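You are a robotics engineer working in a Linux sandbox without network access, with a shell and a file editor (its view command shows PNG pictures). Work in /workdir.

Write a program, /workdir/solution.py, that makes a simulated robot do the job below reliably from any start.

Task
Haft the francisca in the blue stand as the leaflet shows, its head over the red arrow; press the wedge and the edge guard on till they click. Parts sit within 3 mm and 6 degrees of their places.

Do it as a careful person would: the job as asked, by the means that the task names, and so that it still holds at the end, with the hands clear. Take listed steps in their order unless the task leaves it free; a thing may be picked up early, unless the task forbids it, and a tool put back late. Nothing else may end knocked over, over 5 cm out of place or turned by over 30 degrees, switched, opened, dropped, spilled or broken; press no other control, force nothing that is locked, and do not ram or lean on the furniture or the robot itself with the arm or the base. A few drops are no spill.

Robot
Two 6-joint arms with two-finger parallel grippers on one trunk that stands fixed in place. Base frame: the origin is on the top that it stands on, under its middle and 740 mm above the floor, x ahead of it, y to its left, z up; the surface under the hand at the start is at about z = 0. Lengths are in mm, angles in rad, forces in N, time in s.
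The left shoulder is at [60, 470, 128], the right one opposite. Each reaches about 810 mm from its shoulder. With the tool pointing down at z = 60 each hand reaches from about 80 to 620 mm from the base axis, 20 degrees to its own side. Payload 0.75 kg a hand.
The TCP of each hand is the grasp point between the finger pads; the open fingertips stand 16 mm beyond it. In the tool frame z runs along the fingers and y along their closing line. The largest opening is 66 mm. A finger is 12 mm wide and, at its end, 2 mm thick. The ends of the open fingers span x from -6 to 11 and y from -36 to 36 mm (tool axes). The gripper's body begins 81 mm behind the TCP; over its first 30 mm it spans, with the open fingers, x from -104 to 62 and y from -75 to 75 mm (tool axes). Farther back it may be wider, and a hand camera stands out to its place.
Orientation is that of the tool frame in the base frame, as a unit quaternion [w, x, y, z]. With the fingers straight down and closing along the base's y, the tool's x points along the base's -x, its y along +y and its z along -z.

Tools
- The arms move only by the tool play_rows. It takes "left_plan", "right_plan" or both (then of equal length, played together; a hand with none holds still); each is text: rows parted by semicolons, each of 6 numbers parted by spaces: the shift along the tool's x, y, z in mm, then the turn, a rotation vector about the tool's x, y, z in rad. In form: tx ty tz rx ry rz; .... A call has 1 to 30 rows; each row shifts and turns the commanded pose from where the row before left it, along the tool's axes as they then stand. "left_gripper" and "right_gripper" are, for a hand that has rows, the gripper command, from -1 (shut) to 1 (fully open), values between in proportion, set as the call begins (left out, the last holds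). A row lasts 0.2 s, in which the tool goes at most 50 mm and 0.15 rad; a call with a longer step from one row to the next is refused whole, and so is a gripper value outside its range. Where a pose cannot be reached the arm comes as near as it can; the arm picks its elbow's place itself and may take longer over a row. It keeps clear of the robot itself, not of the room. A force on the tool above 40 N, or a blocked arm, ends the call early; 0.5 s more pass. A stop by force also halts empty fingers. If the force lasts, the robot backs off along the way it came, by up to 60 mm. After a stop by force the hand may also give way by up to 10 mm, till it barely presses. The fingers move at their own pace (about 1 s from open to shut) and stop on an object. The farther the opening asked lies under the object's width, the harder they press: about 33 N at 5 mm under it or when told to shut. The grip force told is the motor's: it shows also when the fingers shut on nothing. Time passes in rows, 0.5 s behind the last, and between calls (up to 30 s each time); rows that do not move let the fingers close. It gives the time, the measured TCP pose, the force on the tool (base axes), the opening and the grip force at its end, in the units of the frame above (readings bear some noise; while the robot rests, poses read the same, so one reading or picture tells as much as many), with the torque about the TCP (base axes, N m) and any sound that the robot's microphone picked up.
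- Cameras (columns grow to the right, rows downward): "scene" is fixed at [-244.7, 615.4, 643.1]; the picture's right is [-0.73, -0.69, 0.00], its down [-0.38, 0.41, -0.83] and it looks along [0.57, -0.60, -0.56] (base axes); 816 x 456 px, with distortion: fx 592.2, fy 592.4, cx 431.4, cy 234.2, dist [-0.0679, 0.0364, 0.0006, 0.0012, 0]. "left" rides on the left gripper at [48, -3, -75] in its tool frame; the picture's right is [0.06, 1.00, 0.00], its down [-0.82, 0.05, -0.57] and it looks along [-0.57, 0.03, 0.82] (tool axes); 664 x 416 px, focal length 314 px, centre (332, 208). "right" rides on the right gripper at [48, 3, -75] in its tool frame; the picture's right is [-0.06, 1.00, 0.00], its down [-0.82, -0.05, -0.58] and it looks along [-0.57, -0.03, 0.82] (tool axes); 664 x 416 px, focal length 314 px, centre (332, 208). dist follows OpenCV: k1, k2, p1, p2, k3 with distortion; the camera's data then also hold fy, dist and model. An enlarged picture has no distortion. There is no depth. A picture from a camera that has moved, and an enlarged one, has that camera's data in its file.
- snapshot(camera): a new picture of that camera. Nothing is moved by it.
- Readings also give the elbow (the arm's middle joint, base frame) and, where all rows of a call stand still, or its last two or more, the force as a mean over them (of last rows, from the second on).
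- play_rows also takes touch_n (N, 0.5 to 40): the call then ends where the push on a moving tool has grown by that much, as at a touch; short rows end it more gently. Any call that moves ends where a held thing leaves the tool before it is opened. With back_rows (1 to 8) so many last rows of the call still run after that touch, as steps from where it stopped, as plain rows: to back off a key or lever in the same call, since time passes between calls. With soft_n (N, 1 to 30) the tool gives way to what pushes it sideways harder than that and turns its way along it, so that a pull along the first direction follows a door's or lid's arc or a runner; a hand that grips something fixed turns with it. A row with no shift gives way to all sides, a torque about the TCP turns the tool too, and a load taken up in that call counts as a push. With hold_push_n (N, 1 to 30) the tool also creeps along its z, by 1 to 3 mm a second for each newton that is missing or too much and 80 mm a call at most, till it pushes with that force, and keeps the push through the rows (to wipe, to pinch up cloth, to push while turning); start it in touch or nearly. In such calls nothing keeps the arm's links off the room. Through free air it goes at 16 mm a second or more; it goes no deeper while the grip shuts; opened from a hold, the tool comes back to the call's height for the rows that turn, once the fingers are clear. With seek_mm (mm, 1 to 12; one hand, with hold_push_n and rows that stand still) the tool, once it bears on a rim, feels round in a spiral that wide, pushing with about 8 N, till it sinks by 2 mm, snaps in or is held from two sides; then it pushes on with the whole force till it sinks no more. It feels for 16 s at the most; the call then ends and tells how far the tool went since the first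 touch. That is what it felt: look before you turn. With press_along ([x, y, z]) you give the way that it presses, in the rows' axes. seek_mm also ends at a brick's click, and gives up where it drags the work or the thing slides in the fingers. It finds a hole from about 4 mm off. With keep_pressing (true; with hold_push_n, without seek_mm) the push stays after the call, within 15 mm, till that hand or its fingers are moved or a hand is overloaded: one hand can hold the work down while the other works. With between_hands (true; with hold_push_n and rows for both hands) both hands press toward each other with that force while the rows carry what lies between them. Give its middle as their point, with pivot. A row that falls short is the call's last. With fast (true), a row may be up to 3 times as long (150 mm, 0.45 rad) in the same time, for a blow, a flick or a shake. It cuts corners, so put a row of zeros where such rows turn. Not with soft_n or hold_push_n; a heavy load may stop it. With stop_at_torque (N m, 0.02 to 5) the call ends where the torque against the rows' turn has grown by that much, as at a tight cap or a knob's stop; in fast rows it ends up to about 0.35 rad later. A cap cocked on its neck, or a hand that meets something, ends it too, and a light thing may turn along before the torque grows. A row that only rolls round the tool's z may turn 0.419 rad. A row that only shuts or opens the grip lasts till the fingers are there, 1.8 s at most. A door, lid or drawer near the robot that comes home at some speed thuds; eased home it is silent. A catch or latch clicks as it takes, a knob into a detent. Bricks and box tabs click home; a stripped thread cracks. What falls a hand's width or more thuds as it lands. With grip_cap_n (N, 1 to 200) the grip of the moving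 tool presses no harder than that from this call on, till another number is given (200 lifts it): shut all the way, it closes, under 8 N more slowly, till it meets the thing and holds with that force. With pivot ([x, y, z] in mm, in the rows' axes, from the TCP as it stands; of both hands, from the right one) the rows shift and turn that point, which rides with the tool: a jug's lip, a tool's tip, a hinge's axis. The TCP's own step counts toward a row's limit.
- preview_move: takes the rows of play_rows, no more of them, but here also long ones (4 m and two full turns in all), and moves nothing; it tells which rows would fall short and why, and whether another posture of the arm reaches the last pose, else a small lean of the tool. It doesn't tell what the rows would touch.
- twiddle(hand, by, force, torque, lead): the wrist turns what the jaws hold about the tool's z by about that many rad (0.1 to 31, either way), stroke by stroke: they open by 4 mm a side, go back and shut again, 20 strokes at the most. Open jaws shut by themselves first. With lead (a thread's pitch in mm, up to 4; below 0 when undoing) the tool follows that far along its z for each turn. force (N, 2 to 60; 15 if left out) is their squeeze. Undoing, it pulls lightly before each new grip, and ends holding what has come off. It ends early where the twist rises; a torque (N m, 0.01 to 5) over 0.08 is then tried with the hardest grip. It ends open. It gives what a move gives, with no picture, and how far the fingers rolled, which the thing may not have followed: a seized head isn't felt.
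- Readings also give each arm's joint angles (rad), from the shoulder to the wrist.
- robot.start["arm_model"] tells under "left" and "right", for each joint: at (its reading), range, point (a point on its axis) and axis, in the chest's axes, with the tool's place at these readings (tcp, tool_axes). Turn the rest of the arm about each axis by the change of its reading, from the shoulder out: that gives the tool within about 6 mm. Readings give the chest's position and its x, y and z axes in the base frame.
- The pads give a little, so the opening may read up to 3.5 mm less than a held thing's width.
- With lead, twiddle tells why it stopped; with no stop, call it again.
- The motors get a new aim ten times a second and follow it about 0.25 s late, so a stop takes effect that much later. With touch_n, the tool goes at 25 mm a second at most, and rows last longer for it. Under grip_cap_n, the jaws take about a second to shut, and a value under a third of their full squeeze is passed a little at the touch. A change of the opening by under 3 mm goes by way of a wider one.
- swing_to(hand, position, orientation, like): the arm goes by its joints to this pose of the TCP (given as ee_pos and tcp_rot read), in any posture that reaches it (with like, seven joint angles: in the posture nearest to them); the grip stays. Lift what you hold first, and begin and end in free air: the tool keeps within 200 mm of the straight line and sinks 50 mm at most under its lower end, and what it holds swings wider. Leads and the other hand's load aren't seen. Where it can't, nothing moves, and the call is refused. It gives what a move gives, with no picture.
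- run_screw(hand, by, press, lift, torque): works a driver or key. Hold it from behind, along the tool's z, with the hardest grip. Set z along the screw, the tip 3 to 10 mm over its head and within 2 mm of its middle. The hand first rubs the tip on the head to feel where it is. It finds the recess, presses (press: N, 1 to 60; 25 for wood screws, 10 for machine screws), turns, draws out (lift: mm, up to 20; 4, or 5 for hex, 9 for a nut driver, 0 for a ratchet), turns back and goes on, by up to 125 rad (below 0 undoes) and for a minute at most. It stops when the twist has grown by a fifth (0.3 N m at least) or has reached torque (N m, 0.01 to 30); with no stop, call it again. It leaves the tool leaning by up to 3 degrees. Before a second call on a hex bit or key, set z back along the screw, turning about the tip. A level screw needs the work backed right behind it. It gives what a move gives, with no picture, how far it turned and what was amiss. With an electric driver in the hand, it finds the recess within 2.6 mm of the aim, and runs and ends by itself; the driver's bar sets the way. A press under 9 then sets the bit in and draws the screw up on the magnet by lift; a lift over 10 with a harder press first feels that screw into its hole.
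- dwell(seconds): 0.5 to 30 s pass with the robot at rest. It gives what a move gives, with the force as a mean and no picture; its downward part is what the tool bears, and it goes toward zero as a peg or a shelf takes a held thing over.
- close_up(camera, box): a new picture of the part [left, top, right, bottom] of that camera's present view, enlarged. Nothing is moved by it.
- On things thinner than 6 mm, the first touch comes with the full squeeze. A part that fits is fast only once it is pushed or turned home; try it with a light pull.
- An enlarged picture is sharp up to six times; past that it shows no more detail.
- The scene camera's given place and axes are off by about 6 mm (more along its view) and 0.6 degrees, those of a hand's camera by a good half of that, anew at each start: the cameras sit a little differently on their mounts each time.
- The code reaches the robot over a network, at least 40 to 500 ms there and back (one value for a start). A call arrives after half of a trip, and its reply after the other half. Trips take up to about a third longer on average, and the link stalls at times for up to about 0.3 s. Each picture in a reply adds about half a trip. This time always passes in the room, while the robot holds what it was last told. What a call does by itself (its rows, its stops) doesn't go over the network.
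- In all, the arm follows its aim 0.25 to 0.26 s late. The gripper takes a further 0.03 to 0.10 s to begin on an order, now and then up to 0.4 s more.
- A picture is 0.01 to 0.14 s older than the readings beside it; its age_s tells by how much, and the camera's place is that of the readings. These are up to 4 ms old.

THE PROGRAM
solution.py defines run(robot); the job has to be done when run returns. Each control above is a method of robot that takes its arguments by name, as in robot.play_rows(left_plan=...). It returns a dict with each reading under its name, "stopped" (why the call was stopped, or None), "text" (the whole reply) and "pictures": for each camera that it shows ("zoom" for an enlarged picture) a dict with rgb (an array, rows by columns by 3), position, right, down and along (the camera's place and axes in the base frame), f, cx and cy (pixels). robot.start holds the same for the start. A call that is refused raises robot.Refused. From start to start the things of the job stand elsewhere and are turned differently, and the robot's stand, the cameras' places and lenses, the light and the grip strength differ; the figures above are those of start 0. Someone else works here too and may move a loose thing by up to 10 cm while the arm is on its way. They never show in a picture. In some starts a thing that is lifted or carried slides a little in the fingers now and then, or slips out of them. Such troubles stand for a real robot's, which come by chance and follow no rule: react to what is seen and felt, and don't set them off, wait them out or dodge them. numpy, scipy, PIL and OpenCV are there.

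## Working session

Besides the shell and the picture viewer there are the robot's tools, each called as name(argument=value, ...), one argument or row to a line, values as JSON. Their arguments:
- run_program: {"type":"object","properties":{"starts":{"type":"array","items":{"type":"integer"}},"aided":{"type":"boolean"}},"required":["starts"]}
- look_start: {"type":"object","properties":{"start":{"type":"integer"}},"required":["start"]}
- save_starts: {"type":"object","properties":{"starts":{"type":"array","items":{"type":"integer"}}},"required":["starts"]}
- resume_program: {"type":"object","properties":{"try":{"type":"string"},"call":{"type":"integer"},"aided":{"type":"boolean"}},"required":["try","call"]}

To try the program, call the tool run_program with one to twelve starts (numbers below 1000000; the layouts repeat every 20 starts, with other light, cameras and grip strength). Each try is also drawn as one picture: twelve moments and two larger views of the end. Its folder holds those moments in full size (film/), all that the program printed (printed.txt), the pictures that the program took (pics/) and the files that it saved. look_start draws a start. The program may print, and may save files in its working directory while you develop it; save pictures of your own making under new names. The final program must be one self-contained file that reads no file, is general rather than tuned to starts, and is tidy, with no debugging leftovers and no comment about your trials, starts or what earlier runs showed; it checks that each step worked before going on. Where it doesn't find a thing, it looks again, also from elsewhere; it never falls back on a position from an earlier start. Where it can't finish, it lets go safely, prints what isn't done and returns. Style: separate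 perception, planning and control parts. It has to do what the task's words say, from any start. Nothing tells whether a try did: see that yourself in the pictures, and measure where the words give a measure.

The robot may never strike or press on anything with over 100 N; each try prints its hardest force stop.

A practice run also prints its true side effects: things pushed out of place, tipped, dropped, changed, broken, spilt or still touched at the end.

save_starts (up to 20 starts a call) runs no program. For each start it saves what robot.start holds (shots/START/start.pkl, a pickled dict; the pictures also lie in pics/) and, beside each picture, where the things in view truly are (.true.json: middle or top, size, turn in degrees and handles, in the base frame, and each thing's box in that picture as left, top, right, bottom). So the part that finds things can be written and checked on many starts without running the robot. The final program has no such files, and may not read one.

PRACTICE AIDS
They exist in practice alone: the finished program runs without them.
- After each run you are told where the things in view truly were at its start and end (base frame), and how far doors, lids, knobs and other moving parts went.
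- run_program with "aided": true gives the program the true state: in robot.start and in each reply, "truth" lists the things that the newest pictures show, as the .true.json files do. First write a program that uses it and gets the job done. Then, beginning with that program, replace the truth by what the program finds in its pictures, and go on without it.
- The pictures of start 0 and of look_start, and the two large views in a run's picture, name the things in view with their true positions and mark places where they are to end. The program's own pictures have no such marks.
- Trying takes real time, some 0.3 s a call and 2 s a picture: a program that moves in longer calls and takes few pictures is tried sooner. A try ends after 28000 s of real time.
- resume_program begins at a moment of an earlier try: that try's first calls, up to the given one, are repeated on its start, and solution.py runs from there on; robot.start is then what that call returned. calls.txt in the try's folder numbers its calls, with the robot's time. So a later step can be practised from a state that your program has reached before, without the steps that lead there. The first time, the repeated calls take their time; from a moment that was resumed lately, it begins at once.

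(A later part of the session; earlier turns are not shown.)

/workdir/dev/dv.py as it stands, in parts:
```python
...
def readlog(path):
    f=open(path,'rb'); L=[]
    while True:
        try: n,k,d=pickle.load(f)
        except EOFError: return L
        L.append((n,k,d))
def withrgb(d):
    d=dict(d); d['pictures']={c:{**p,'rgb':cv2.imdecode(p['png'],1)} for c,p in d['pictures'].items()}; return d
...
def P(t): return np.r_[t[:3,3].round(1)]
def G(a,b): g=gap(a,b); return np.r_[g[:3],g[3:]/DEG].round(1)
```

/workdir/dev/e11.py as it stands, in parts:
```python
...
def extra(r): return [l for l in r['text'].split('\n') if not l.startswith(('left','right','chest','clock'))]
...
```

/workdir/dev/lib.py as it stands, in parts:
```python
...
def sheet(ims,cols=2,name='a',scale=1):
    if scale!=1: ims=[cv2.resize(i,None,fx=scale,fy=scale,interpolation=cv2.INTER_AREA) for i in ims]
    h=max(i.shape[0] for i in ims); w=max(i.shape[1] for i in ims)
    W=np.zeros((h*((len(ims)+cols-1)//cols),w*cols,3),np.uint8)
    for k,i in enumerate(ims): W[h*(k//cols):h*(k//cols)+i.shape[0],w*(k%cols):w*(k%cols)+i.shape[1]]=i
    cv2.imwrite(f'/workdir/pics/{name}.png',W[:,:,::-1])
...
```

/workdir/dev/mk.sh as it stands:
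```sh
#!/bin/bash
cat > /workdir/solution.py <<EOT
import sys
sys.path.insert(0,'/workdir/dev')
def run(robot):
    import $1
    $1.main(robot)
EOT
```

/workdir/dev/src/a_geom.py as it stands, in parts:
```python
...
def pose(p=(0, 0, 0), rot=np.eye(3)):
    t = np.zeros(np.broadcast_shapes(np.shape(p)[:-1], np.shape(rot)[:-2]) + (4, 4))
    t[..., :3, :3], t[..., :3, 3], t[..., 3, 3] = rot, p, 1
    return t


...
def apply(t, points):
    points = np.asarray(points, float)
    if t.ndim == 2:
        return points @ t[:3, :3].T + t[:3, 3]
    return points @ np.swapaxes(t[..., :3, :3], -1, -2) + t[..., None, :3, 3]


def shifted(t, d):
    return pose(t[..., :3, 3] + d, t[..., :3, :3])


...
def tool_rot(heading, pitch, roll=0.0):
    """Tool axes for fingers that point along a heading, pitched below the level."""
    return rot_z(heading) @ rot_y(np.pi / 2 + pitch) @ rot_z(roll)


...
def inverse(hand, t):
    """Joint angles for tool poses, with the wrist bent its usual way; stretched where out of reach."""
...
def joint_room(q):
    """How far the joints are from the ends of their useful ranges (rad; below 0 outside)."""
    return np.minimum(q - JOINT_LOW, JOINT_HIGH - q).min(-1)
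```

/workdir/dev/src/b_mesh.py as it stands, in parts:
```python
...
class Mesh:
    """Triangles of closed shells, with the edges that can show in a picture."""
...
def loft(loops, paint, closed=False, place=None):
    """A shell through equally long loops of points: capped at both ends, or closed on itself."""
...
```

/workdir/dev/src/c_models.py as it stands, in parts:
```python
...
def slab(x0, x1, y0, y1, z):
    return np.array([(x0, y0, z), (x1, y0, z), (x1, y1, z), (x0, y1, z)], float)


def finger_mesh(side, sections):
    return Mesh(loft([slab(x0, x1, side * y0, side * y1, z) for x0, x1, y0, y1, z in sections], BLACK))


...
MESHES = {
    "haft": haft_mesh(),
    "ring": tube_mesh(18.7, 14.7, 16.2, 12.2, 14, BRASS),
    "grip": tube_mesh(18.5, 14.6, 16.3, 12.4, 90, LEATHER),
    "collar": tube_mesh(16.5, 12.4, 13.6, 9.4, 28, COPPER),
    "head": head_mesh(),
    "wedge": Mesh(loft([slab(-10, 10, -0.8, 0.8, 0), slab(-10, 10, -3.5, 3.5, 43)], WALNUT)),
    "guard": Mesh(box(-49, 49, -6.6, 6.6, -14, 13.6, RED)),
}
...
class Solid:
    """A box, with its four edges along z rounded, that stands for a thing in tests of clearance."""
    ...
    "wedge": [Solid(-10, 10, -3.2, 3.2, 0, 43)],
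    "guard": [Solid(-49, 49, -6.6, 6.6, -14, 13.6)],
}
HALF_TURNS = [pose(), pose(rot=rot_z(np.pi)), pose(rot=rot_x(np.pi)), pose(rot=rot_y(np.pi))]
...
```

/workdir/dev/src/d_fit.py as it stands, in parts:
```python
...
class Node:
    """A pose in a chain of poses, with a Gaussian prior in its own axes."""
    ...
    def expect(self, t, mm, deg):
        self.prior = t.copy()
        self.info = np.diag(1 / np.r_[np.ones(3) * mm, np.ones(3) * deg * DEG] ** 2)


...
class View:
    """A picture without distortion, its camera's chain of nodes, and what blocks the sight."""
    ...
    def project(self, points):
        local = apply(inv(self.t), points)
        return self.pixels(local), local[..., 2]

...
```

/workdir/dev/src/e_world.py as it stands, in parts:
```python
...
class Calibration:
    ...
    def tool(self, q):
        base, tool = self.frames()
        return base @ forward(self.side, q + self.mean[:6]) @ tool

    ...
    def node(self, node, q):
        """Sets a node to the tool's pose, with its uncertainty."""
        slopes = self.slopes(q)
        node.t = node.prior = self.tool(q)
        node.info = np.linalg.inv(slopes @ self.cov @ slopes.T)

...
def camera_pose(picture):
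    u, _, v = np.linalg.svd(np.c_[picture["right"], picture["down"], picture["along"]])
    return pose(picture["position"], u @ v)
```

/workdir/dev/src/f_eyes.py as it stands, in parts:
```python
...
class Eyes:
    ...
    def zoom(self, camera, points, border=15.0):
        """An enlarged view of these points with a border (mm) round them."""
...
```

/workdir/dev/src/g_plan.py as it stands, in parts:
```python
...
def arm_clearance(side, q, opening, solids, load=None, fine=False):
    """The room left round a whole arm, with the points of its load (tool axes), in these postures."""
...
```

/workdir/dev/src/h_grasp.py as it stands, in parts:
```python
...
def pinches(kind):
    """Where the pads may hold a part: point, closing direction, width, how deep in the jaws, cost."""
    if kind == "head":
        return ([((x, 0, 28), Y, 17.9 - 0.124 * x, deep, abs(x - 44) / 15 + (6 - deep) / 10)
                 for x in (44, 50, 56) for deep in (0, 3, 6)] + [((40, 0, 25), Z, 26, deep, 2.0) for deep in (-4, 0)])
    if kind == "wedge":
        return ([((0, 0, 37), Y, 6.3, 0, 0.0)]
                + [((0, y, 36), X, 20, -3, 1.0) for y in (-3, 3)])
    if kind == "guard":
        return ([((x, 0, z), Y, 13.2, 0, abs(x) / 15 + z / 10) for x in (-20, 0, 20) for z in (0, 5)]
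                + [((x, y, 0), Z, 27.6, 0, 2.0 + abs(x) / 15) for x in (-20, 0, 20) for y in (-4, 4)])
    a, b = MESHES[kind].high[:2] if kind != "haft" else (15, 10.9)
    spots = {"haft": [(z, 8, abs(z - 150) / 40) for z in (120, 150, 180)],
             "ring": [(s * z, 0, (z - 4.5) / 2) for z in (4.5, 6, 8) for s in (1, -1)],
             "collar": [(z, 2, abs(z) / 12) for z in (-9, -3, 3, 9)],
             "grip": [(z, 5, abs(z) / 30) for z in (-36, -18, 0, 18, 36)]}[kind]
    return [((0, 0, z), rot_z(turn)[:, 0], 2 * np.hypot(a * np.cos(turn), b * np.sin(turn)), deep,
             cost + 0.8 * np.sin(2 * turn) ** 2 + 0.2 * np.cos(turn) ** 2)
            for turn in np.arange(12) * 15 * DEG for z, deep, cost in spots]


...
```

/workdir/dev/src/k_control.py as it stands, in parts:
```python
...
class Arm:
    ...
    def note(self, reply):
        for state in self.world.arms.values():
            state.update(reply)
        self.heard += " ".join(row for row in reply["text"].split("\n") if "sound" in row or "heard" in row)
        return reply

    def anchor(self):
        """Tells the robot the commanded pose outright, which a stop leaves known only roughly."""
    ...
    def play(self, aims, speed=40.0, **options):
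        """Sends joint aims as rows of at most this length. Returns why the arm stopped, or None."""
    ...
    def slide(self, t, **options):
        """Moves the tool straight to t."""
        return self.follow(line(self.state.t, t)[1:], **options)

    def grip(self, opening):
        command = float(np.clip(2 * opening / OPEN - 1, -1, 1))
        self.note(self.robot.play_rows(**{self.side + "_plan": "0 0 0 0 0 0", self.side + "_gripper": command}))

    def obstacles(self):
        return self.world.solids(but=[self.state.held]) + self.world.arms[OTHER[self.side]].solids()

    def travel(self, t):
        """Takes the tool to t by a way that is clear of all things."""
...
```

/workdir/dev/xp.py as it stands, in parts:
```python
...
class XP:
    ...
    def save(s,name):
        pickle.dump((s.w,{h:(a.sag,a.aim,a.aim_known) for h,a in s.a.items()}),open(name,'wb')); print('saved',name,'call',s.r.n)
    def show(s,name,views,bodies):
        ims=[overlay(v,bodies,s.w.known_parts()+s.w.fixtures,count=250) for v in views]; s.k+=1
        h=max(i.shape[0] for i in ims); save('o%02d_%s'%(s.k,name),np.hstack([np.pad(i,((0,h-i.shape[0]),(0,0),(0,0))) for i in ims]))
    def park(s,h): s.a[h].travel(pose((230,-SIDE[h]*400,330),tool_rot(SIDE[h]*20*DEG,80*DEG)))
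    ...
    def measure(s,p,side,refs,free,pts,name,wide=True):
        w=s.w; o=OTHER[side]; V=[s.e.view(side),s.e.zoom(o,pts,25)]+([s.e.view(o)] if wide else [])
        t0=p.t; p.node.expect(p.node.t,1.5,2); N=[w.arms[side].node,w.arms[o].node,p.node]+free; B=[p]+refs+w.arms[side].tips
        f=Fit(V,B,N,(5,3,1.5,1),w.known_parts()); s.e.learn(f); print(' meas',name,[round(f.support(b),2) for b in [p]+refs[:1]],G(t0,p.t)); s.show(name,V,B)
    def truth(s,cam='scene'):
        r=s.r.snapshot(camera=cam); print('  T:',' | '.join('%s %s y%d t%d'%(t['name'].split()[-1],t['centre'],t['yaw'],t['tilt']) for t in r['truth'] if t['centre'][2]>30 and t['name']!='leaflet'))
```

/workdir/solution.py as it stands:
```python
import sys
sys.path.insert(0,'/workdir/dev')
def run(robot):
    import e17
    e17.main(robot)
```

View /workdir/pics/a.png

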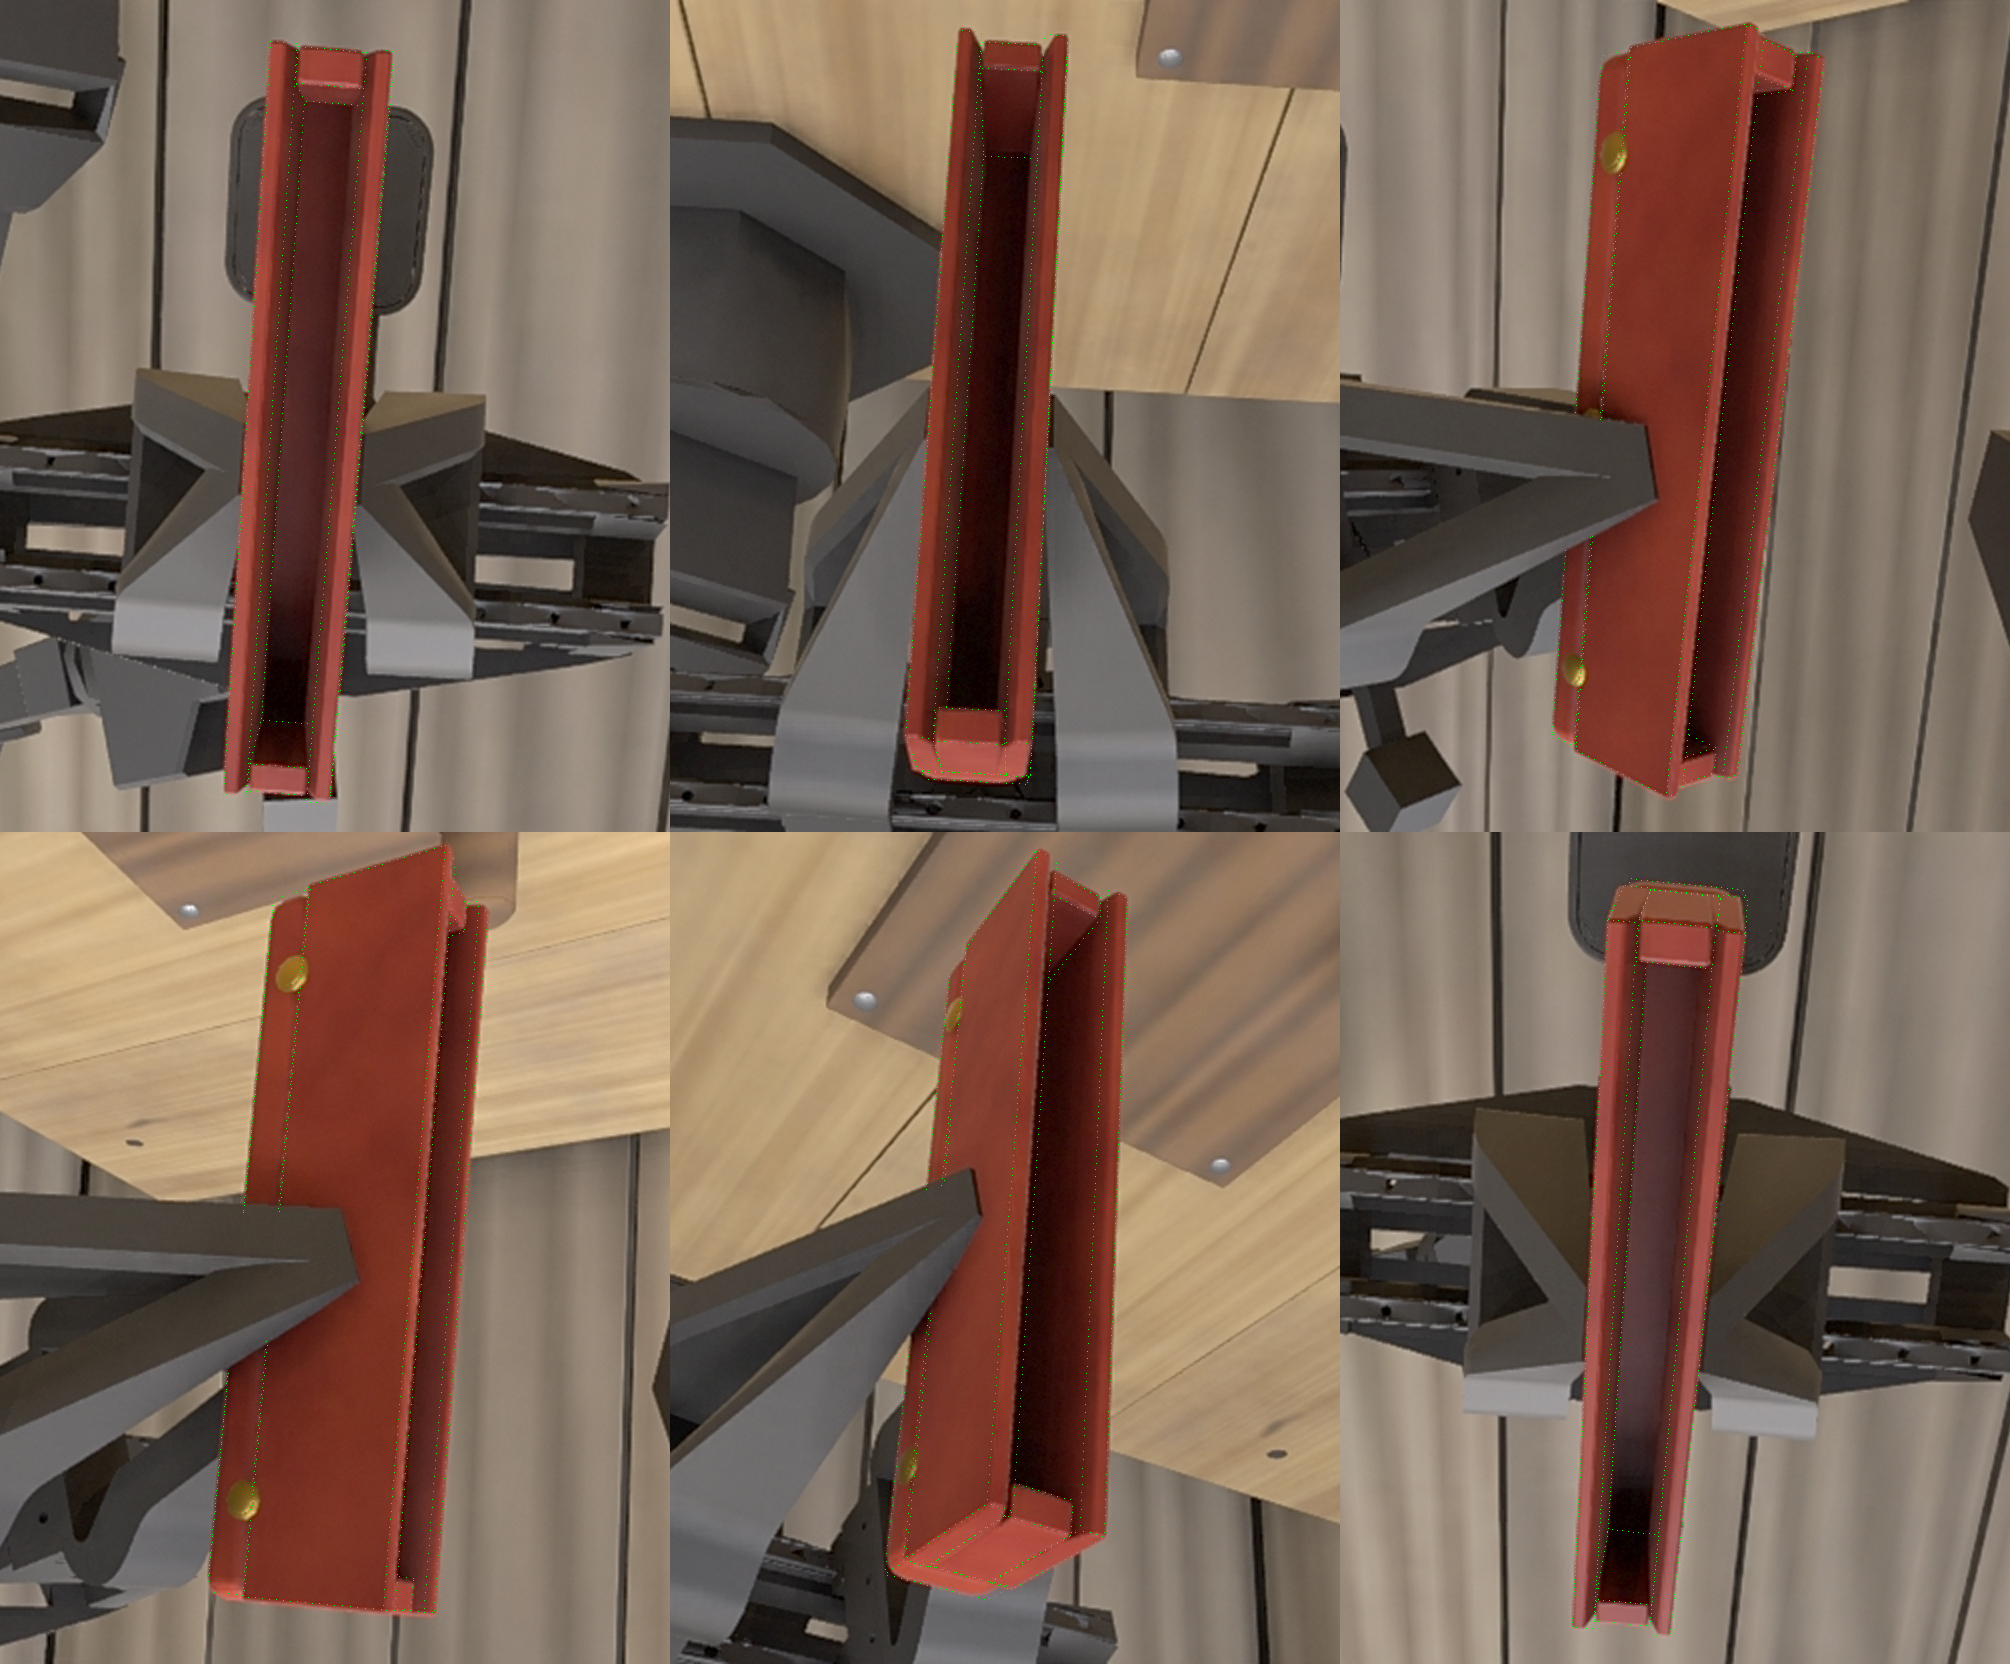

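```bash
cd /workdir/dev; python3 - <<'EOF'
s=open('src/c_models.py').read()
s=s.replace('''def finger_mesh(''','''def guard_mesh():
    cheeks = [box(-49, 49, s * 4.2, s * 7.45, -13.6, 7, RED) for s in (1, -1)]
    ends = [box(s * 44.6, s * 48.8, -4.2, 4.2, -11.8, 7, RED) for s in (1, -1)]
    spine = [slab(-a, a, -b, b, z) for a, b, z in ((48.8, 7.2, 7), (48.8, 7.2, 12.2), (47.9, 6.3, 13.4))]
    return Mesh(*cheeks, *ends, loft(spine, RED))


def finger_mesh(''')
s=s.replace('Mesh(box(-49, 49, -6.6, 6.6, -14, 13.6, RED))','guard_mesh()').replace('Solid(-49, 49, -6.6, 6.6, -14, 13.6)','Solid(-49, 49, -7.4, 7.4, -13.7, 13.7)')
open('src/c_models.py','w').write(s)
s=open('src/h_grasp.py').read()
s=s.replace('Y, 13.2, 0','Y, 14.8, 0'); open('src/h_grasp.py','w').write(s)
EOF
cat > e18.py <<'EOF'
from xp import *
from e11 import extra
K=np.array([60,220,200,25,25,15.])
def gt(r): 
    T={t['name'].split()[-1]:t for t in r['truth']}; return [(T[k]['centre'],T[k]['tilt']) for k in ('head','guard') if k in T]
def main(robot):
    x=XP(robot,'/workdir/runs/021_start17/s_guard_a.pkl'); w=x.w; p=w.guard; p.mesh=MESHES['guard']
    a=x.a['right']; st=a.state; o='left'; x.a[o].grip(66)
    seat=lambda d,off=np.zeros(3): w.head.t@pose(np.array([116+d,0,39])+off,rot_y(np.pi/2))
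    sym=pose() if (inv(seat(0))@p.t)[0,0]>0 else HALF_TURNS[1]
    edge=apply(w.head.t,(121,0,39)); ends=apply(w.head.t,[(116,0,-2),(116,0,80)])
    at=lambda d: seat(d)@sym; tool=lambda t: t@inv(p.node.t); rel=lambda: G(seat(0),p.t@inv(sym))
    a.slide(tool(at(45)),speed=15); a.slide(tool(at(38)),speed=15)
    for d in (31,25):
        w.haft.node.expect(w.haft.node.t,.5,.3); w.head.node.expect(w.head.node.t,.5,1.5)
        x.measure(p,'right',[w.head,w.haft]+w.fixtures,[w.haft.node,w.head.node],np.vstack([ends,apply(p.t,p.mesh.v)]),p.kind,d==31); print(' hover',rel(),P(p.t),P(w.head.t@pose((49.2,0,39))),gt(x.r.last)); a.slide(tool(at(d)),speed=8); print(rel())
    x.save('s_guard_a.pkl')
    for d in (15,8,2,-3,-8,-13,-18): 
        stop=a.slide(tool(at(d)),speed=5,free=False); print(' ',d,rel(),st.force,stop,extra(x.r.last),end='')
        v=x.e.zoom(o,ends,25); x.show('in',[v],[p]); print(gt(x.r.last))
        if stop: break
    for d in (-5,3,10,18):
        stop=a.slide(tool(at(d)),speed=5,free=False); print(' ',d,rel(),st.force,stop,extra(x.r.last),end='')
        v=x.e.zoom(o,ends,25); x.show('out',[v],[p]); print(gt(x.r.last))
    x.save('s_guard_b.pkl')
EOF
./mk.sh e18
```

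```text
(no output)
```

resume_program(
  try="021_start17",
  call=322,
  aided=true,
)

```text
start 17: the program ran to its end; ended at 444 s after 32 calls; force stops 0; side effects: fr guard is still touched; picture: runs/023_start17/film.png
truly, at the start (base frame, mm): short hickory haft middle [195.0, 54.0, 25.0], turned 0.0 degrees; brass grip ring middle [85.0, 136.0, 7.0], turned 163.0 degrees; leather grip middle [471.0, 25.0, 45.0], turned -91.0 degrees; brass grip ring middle [310.0, 297.0, 17.0], turned -62.0 degrees; copper collar middle [83.0, 245.0, 14.0], turned -19.0 degrees; blunt francisca head middle [350.0, -224.0, 73.0], turned 91.0 degrees; walnut wedge middle [265.0, -175.0, 32.0], turned -90.0 degrees; red leather edge guard middle [157.0, -257.0, 14.0], turned 134.0 degrees; leaflet middle [542.0, 405.0, 133.0], turned -91.0 degrees
truly, at the end (base frame, mm): short hickory haft middle [315.0, 78.0, 112.0], turned 90.0 degrees; brass grip ring middle [85.0, 136.0, 7.0], turned 163.0 degrees; blunt francisca head middle [314.0, 26.0, 257.0], turned 87.0 degrees; walnut wedge middle [315.0, 75.0, 265.0], turned -92.0 degrees; red leather edge guard middle [314.0, -58.0, 253.0], turned 93.0 degrees
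 meas guard [0.41, 0.71] [ 2.1 -1.3 -1.4 -3.3 -0.6  0.5]
 hover [ 0.9 -1.7 36.  -3.1 -0.8  0.8] [313.2 -77.  253. ] [315.2  25.7 257.7] [([316.0, 26.0, 257.0], 93), ([313.0, -76.0, 253.0], 91)]
[ 0.5 -0.6 31.9  0.3 -0.   0.1]
 meas guard [0.44, 0.74] [ 0.2 -0.8 -0.3 -0.4 -0.1 -0.1]
 hover [ 0.7 -1.6 31.6  0.  -0.3  0.1] [313.5 -72.6 253.4] [315.   25.7 258. ] [([316.0, 26.0, 257.0], 93), ([313.0, -72.0, 253.0], 92)]
[-0.   1.9 24.5  0.1 -0.2  0.1]
saved s_guard_a.pkl call 10
  15 [ 0.   0.2 15.7  0.2  0.  -0.1] [-4.8 -6.5 -1.7] None [][([316.0, 26.0, 257.0], 93), ([315.0, -56.0, 254.0], 92)]
  8 [ 1.6 -0.   9.2  0.1 -0.1 -0.1] [-5.3 -5.7 -2.4] None [][([316.0, 26.0, 257.0], 93), ([315.0, -50.0, 253.0], 92)]
  2 [ 1.  -0.3  2.5 -0.1 -0.2 -0.2] [-5.2 -5.8 -2.7] None [][([315.0, 26.0, 257.0], 93), ([315.0, -43.0, 254.0], 92)]
  -3 [ 0.7  1.8 -1.8  0.3  0.3 -0.6] [-4.6 -7.2 -0.2] None [][([317.0, 29.0, 258.0], 92), ([317.0, -39.0, 254.0], 92)]
  -8 [-0.9  1.8 -6.1  0.   0.3  0.1] [-5.3 -9.7 -1.5] None ['heard: snap'][([317.0, 33.0, 258.0], 92), ([316.0, -34.0, 256.0], 92)]
  -13 [-2.4  2.8 -9.  -0.   0.3  0.4] [ -6.2 -13.7  -0.6] None [][([318.0, 35.0, 259.0], 91), ([317.0, -32.0, 258.0], 91)]
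  -18 [ -4.3   5.7 -11.3   0.6   0.2   0.4] [ -8.1 -20.5   0.7] None [][([319.0, 37.0, 260.0], 90), ([320.0, -30.0, 260.0], 90)]
  -5 [-1.1 -0.7 -5.2  0.   0.3 -0.1] [5.2 5.6 1.3] None [][([315.0, 31.0, 258.0], 92), ([314.0, -36.0, 256.0], 92)]
  3 [ 0.2 -2.7  0.6 -0.2  0.2 -0.3] [ 7.3 10.9 -0.7] None [][([313.0, 25.0, 257.0], 92), ([312.0, -42.0, 255.0], 92)]
  10 [ 2.  -1.5  9.5 -0.1 -0.  -0.4] [6.4 5.9 0.5] None ['heard: pop'][([314.0, 26.0, 257.0], 93), ([313.0, -50.0, 252.0], 92)]
  18 [ 1.4 -0.4 17.2 -0.1  0.1 -0.3] [6.7 6.8 0. ] None [][([314.0, 26.0, 257.0], 93), ([314.0, -58.0, 253.0], 92)]
saved s_guard_b.pkl call 32
```

```bash
cd /workdir/dev; python3 - <<'EOF'
from dv import *
w,_=pickle.load(open('../runs/017_start17/s_press_b.pkl','rb'))
L=readlog('../runs/018_start17/log.pkl'); Lf=w.leaflet.t@PANEL; ims=[]
for n,k,d in L:
    if n=='close_up' and k['camera']=='scene':
        c=withrgb(d)['pictures']['zoom']; v=View(c,[Node(camera_pose(c))])
        uu,vv=np.meshgrid(np.arange(-10,135,.125),np.arange(135,55,-.125)); px,_=v.project(apply(Lf,np.stack([uu,0*uu,vv],-1)))
        ims.append(cv2.remap((255*(v.rgb/255.)**.6).astype(np.uint8),px.astype(np.float32),None,cv2.INTER_CUBIC))
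sheet(ims[:2],1)
EOF
```

```text
(no output)
```

View /workdir/pics/a.png

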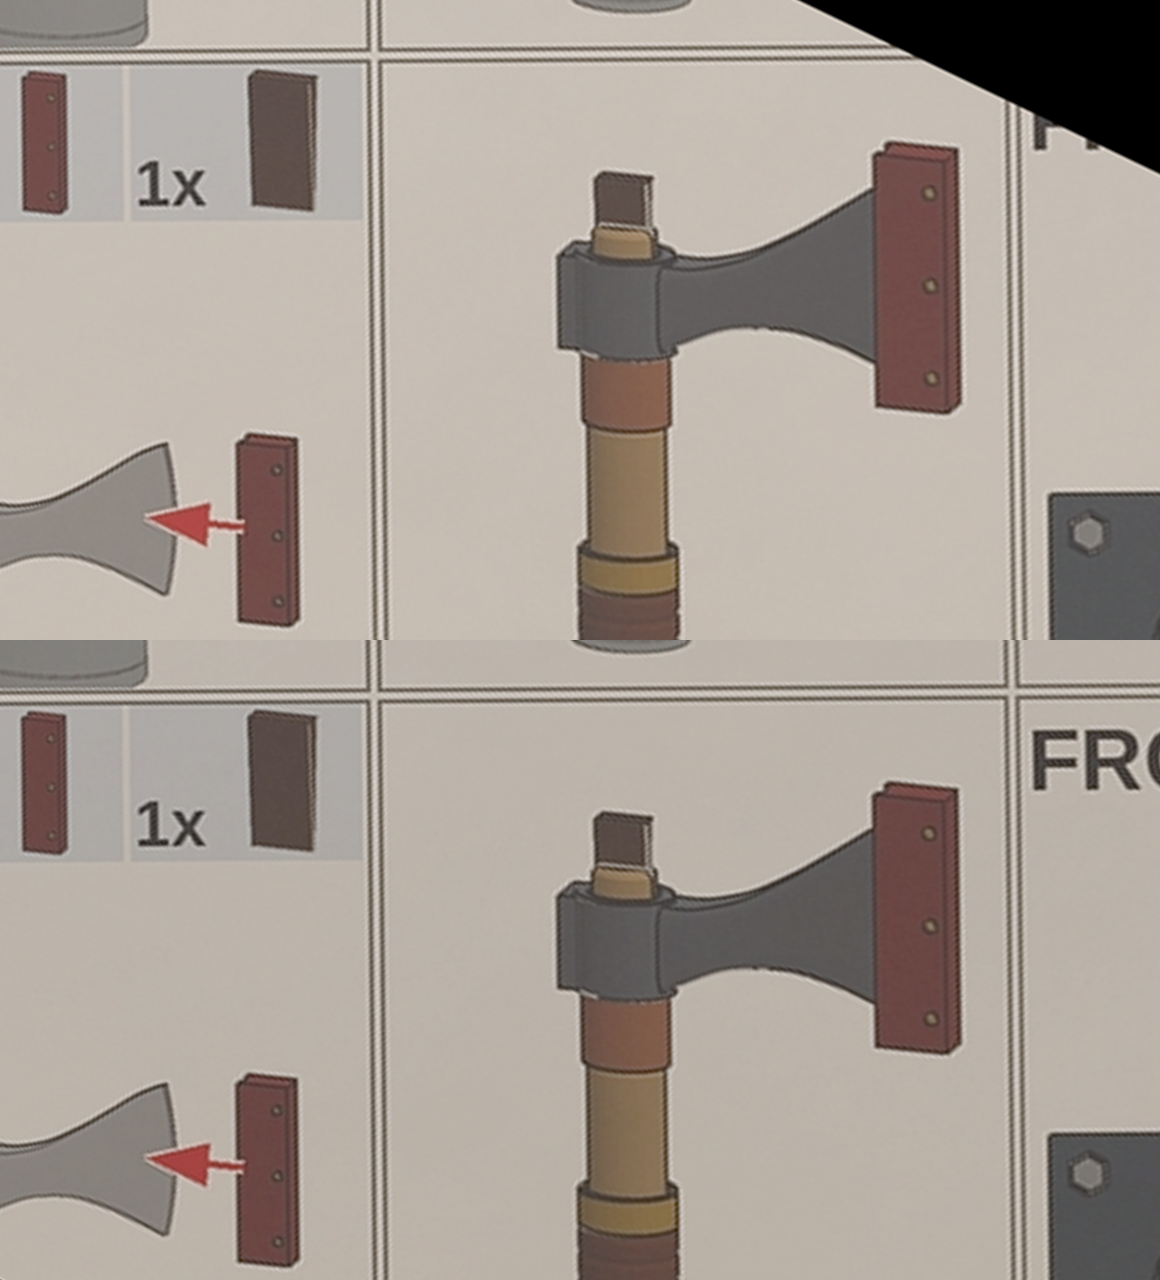

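```bash
cd /workdir/dev; cat > e15.py <<'EOF'
from xp import *
from e11 import extra
def main(robot):
    x=XP(robot,'/workdir/runs/015_start17/s_wedge_a.pkl'); w=x.w; p=w.wedge
    a=x.a['right']; st=a.state; sym=pose() if (inv(w.haft.t)@p.t)[0,0]>0 else HALF_TURNS[1]
    at=lambda z: w.haft.t@pose((0,0,z))@sym; tool=lambda t: t@inv(p.node.t); rel=lambda: G(at(0),p.t)
    for zz in (305,295,290): a.slide(tool(at(zz)),speed=5,free=False)
    for zz in (287,285,283,281,278,274):
        a.slide(tool(at(zz)),speed=5,free=False); print(zz,rel(),st.force,extra(x.r.last),end=' ')
        a.note(x.r.dwell(seconds=2)); print(rel()[2],extra(x.r.last))
    for zz in (285,295,302,310,320):
        a.slide(tool(at(zz)),speed=5,free=False); print(zz,rel(),st.force,extra(x.r.last),end=' ')
        a.note(x.r.dwell(seconds=2)); print(rel()[2],extra(x.r.last))
    x.truth('left')
EOF
./mk.sh e15
```

```text
(no output)
```

resume_program(
  try="015_start17",
  call=242,
  aided=true,
)

```text
start 17: the program ran to its end; ended at 376 s after 26 calls; force stops 0; side effects: fr wedge is still touched; picture: runs/024_start17/film.png
truly, at the start (base frame, mm): short hickory haft middle [195.0, 54.0, 25.0], turned 0.0 degrees; brass grip ring middle [85.0, 136.0, 7.0], turned 163.0 degrees; leather grip middle [471.0, 25.0, 45.0], turned -91.0 degrees; brass grip ring middle [310.0, 297.0, 17.0], turned -62.0 degrees; copper collar middle [83.0, 245.0, 14.0], turned -19.0 degrees; blunt francisca head middle [350.0, -224.0, 73.0], turned 91.0 degrees; walnut wedge middle [265.0, -175.0, 32.0], turned -90.0 degrees; red leather edge guard middle [157.0, -257.0, 14.0], turned 134.0 degrees; leaflet middle [542.0, 405.0, 133.0], turned -91.0 degrees
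truly, at the end (base frame, mm): short hickory haft middle [315.0, 78.0, 112.0], turned 90.0 degrees; brass grip ring middle [85.0, 136.0, 7.0], turned 163.0 degrees; copper collar middle [314.0, 76.0, 205.0], turned 88.0 degrees; blunt francisca head middle [315.0, 26.0, 257.0], turned 88.0 degrees; walnut wedge middle [314.0, 76.0, 303.0], turned -91.0 degrees; red leather edge guard middle [157.0, -257.0, 14.0], turned 134.0 degrees; leaflet middle [542.0, 405.0, 133.0], turned -91.0 degrees
287 [ -0.5   0.  287.8   0.2   0.3  -0. ] [3.7 5.8 4.5] [] 287.8 []
285 [  0.5  -0.4 286.6   0.1   0.    0.1] [-3.2 -5.   0. ] ['heard: snap'] 286.6 []
283 [  0.3  -0.4 286.6   0.1   0.    0.1] [1.1 2.7 5.4] [] 286.5 []
281 [ -1.2  -0.7 286.7   0.    0.8  -0. ] [7.  9.5 7.5] [] 286.7 []
278 [ -1.9   0.6 286.4   0.4   1.5  -0.2] [0.7 0.6 7.2] [] 286.4 []
274 [ -2.1   0.7 286.3   0.6   1.7  -0.2] [ 4.6  6.6 11.8] [] 286.3 []
285 [  1.8  -0.  287.    0.3  -0.2  -0. ] [ -6.2 -12.1  -8.5] [] 287.0 []
295 [  2.1  -0.1 287.1  -0.1  -1.3   0.1] [ -8.4 -13.5 -12.7] [] 287.2 []
302 [  0.1  -1.3 298.9  -0.5  -0.4  -0.1] [-0.7  1.5 -3.4] ['heard: pop'] 301.3 []
310 [  0.3   0.  310.9   0.2   0.1  -0.2] [-4.5 -7.5 -5.8] [] 312.1 []
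320 [  0.8  -1.1 324.5   0.4   0.3   0.1] [ -7.9 -11.   -6.1] [] 325.0 []
  T: haft [315.0, 78.0, 112.0] y90 t1 | collar [314.0, 76.0, 205.0] y88 t1 | head [315.0, 26.0, 257.0] y88 t93 | wedge [314.0, 76.0, 303.0] y-91 t4
```

```bash
cd /workdir/dev; cat > e19.py <<'EOF'
from xp import *
def main(robot):
    x=XP(robot); w=x.w; rng=np.random.default_rng(1)
    for h in HANDS: x.a[h].anchor(); x.a[h].slide(shifted(w.arms[h].t,(345-w.arms[h].t[2,3])*Z))
    for h in HANDS: x.park(h)
    for h in HANDS:
        a=x.a[h]; n=0
        while n<9:
            T=pose((rng.uniform(120,480),-SIDE[h]*rng.uniform(-80,420),rng.uniform(90,350)),tool_rot(SIDE[h]*rng.uniform(10,100)*DEG,rng.uniform(20,95)*DEG)); q=inverse(h,T)
            if arm_clearance(h,q[None],66.,a.obstacles()+[Solid(0,700,-600,600,0,50)])[0]<29 or joint_room(q)<.1 or T[2,3]<170 and T[2,2]>-.6: continue
            try: a.travel(shifted(T,30*Z))
            except Trouble as e: continue
            n+=1
            for k in range(3):
                s=rng.choice([-1,1],6)
                for sg in (1,-1):
                    aim=q+a.sag+sg*s*np.array([1.3,1.6,1.6,1.5,1.5,1.5])*DEG
                    if k<2 or sg>0: a.play([aim],speed=rng.choice([8,30]))
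        x.park(h)
EOF
./mk.sh e19; python3 - <<'EOF'
from dv import *
for s in range(20):
    st=pickle.load(open(f'../shots/{s}/start.pkl','rb')); L=[t for t in truth(s) if t['name']=='leaflet'][0]
    print(s,st['left_ee_pos'],st['right_ee_pos'],np.array(st['pictures']['scene']['position']).round(),L['centre'][:2],np.array(truth(s)[0]['centre'][:2])+[120,26])
EOF
```

```text
0 [340.1, 95.5, 248.9] [358.7, -212.0, 188.6] [-245.  615.  643.] [564.0, 240.0] [315. -20.]
1 [381.2, 234.2, 211.1] [273.6, -87.8, 187.9] [133. 791. 700.] [614.0, 290.0] [365.  30.]
2 [287.1, 208.1, 281.2] [274.6, -84.3, 188.2] [-347. -517.  612.] [517.0, 294.0] [315.  80.]
3 [346.6, 65.2, 221.1] [297.0, -191.3, 263.3] [-240. -435.  895.] [469.0, 259.0] [265. -20.]
4 [346.5, 59.4, 186.3] [356.4, -217.0, 226.8] [-568.  813.  818.] [490.0, 281.0] [265.  30.]
5 [367.7, 197.0, 188.9] [332.6, -113.5, 220.3] [-241. -484.  750.] [595.0, 277.0] [365.  30.]
6 [343.5, 73.9, 186.7] [328.0, -259.1, 283.4] [-245.  786.  643.] [545.0, 307.0] [315. -20.]
7 [343.9, 74.5, 186.6] [350.0, -226.9, 216.2] [-340.  587.  679.] [410.0, 190.0] [215. -20.]
8 [371.3, 190.9, 188.6] [318.8, -150.3, 257.5] [-200. -619.  783.] [464.0, 240.0] [215. -20.]
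9 [307.5, 175.3, 287.7] [394.8, -471.3, 202.0] [-339.  732.  672.] [514.0, 290.0] [265.  30.]
10 [320.1, 151.3, 253.0] [267.7, -104.5, 188.3] [-771.  670.  815.] [407.0, 303.0] [215. -20.]
11 [335.2, 110.8, 236.8] [269.9, -98.9, 252.3] [-407. -525.  417.] [564.0, 340.0] [315.  80.]
12 [366.5, 308.8, 276.6] [344.6, -63.0, 186.7] [-144. -496.  841.] [496.0, 347.0] [265.  30.]
13 [305.2, 179.4, 292.0] [388.3, -148.2, 187.7] [-264. -505.  706.] [541.0, 230.0] [315. -20.]
14 [342.8, 78.9, 208.7] [328.3, -259.7, 276.8] [-400.  889.  788.] [597.0, 252.0] [365. -20.]
15 [317.3, 155.9, 239.5] [276.9, -76.4, 234.6] [-433.  980.  554.] [481.0, 216.0] [265.  80.]
16 [337.6, 101.7, 226.5] [289.2, -204.8, 306.8] [-263. 1010.  801.] [430.0, 292.0] [215. -20.]
17 [339.8, 242.6, 189.5] [341.8, -76.9, 186.8] [-231.  838.  692.] [542.0, 405.0] [315.  80.]
18 [316.5, 156.9, 239.8] [270.4, -97.3, 188.4] [-144.  402.  941.] [554.0, 250.0] [315.  30.]
19 [306.0, 178.2, 279.9] [343.7, -66.3, 186.6] [-239. -466.  745.] [546.0, 380.0] [365.  80.]
```

run_program(
  starts=[17,3,8],
  aided=true,
)

```text
start 17: the program ran to its end; ended at 183 s after 116 calls; force stops 0; side effects: none; picture: runs/025_start17/film.png
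truly, at the start (base frame, mm): short hickory haft middle [195.0, 54.0, 25.0], turned 0.0 degrees; brass grip ring middle [85.0, 136.0, 7.0], turned 163.0 degrees; leather grip middle [471.0, 25.0, 45.0], turned -91.0 degrees; brass grip ring middle [310.0, 297.0, 17.0], turned -62.0 degrees; copper collar middle [83.0, 245.0, 14.0], turned -19.0 degrees; blunt francisca head middle [350.0, -224.0, 73.0], turned 91.0 degrees; walnut wedge middle [265.0, -175.0, 32.0], turned -90.0 degrees; red leather edge guard middle [157.0, -257.0, 14.0], turned 134.0 degrees; leaflet middle [542.0, 405.0, 133.0], turned -91.0 degrees
truly, at the end (base frame, mm): short hickory haft middle [195.0, 54.0, 25.0], turned 0.0 degrees; leather grip middle [471.0, 25.0, 45.0], turned -91.0 degrees; brass grip ring middle [310.0, 297.0, 17.0], turned -62.0 degrees; blunt francisca head middle [350.0, -224.0, 73.0], turned 91.0 degrees; walnut wedge middle [265.0, -175.0, 32.0], turned -90.0 degrees; red leather edge guard middle [157.0, -257.0, 14.0], turned 134.0 degrees; leaflet middle [542.0, 405.0, 133.0], turned -91.0 degrees

start 3: the program ran to its end; ended at 194 s after 116 calls; force stops 0; side effects: none; picture: runs/025_start3/film.png
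truly, at the start (base frame, mm): short hickory haft middle [145.0, -46.0, 25.0], turned 0.0 degrees; brass grip ring middle [404.0, -132.0, 7.0], turned -31.0 degrees; leather grip middle [355.0, -48.0, 45.0], turned 3.0 degrees; brass grip ring middle [123.0, 197.0, 7.0], turned 158.0 degrees; copper collar middle [58.0, 182.0, 14.0], turned 43.0 degrees; blunt francisca head middle [300.0, -324.0, 73.0], turned 91.0 degrees; walnut wedge middle [214.0, -275.0, 32.0], turned -90.0 degrees; red leather edge guard middle [97.0, -302.0, 14.0], turned -6.0 degrees; leaflet middle [469.0, 259.0, 133.0], turned -87.0 degrees
truly, at the end (base frame, mm): short hickory haft middle [145.0, -46.0, 25.0], turned 0.0 degrees; brass grip ring middle [404.0, -132.0, 7.0], turned -31.0 degrees; leather grip middle [355.0, -48.0, 45.0], turned 3.0 degrees; brass grip ring middle [123.0, 197.0, 7.0], turned 158.0 degrees; copper collar middle [58.0, 182.0, 14.0], turned 43.0 degrees; blunt francisca head middle [300.0, -324.0, 73.0], turned 91.0 degrees; walnut wedge middle [214.0, -275.0, 32.0], turned -90.0 degrees; red leather edge guard middle [97.0, -302.0, 14.0], turned -6.0 degrees; leaflet middle [469.0, 259.0, 133.0], turned -87.0 degrees

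start 8: the program ran to its end; ended at 216 s after 116 calls; force stops 0; side effects: none; picture: runs/025_start8/film.png
truly, at the start (base frame, mm): short hickory haft middle [95.0, -46.0, 25.0], turned 0.0 degrees; brass grip ring middle [323.0, 224.0, 7.0], turned 153.0 degrees; leather grip middle [318.0, 12.0, 45.0], turned -129.0 degrees; brass grip ring middle [87.0, 236.0, 7.0], turned -142.0 degrees; copper collar middle [155.0, 358.0, 14.0], turned -13.0 degrees; blunt francisca head middle [250.0, -324.0, 73.0], turned 91.0 degrees; walnut wedge middle [164.0, -275.0, 32.0], turned -90.0 degrees; red leather edge guard middle [338.0, -93.0, 14.0], turned 105.0 degrees; leaflet middle [464.0, 240.0, 133.0], turned -90.0 degrees
truly, at the end (base frame, mm): short hickory haft middle [95.0, -46.0, 25.0], turned 0.0 degrees; brass grip ring middle [323.0, 224.0, 7.0], turned 153.0 degrees; leather grip middle [318.0, 12.0, 45.0], turned -129.0 degrees; brass grip ring middle [87.0, 236.0, 7.0], turned -142.0 degrees; copper collar middle [155.0, 358.0, 14.0], turned -13.0 degrees; blunt francisca head middle [250.0, -324.0, 73.0], turned 91.0 degrees; walnut wedge middle [164.0, -275.0, 32.0], turned -90.0 degrees; red leather edge guard middle [338.0, -93.0, 14.0], turned 105.0 degrees; leaflet middle [464.0, 240.0, 133.0], turned -90.0 degrees
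```

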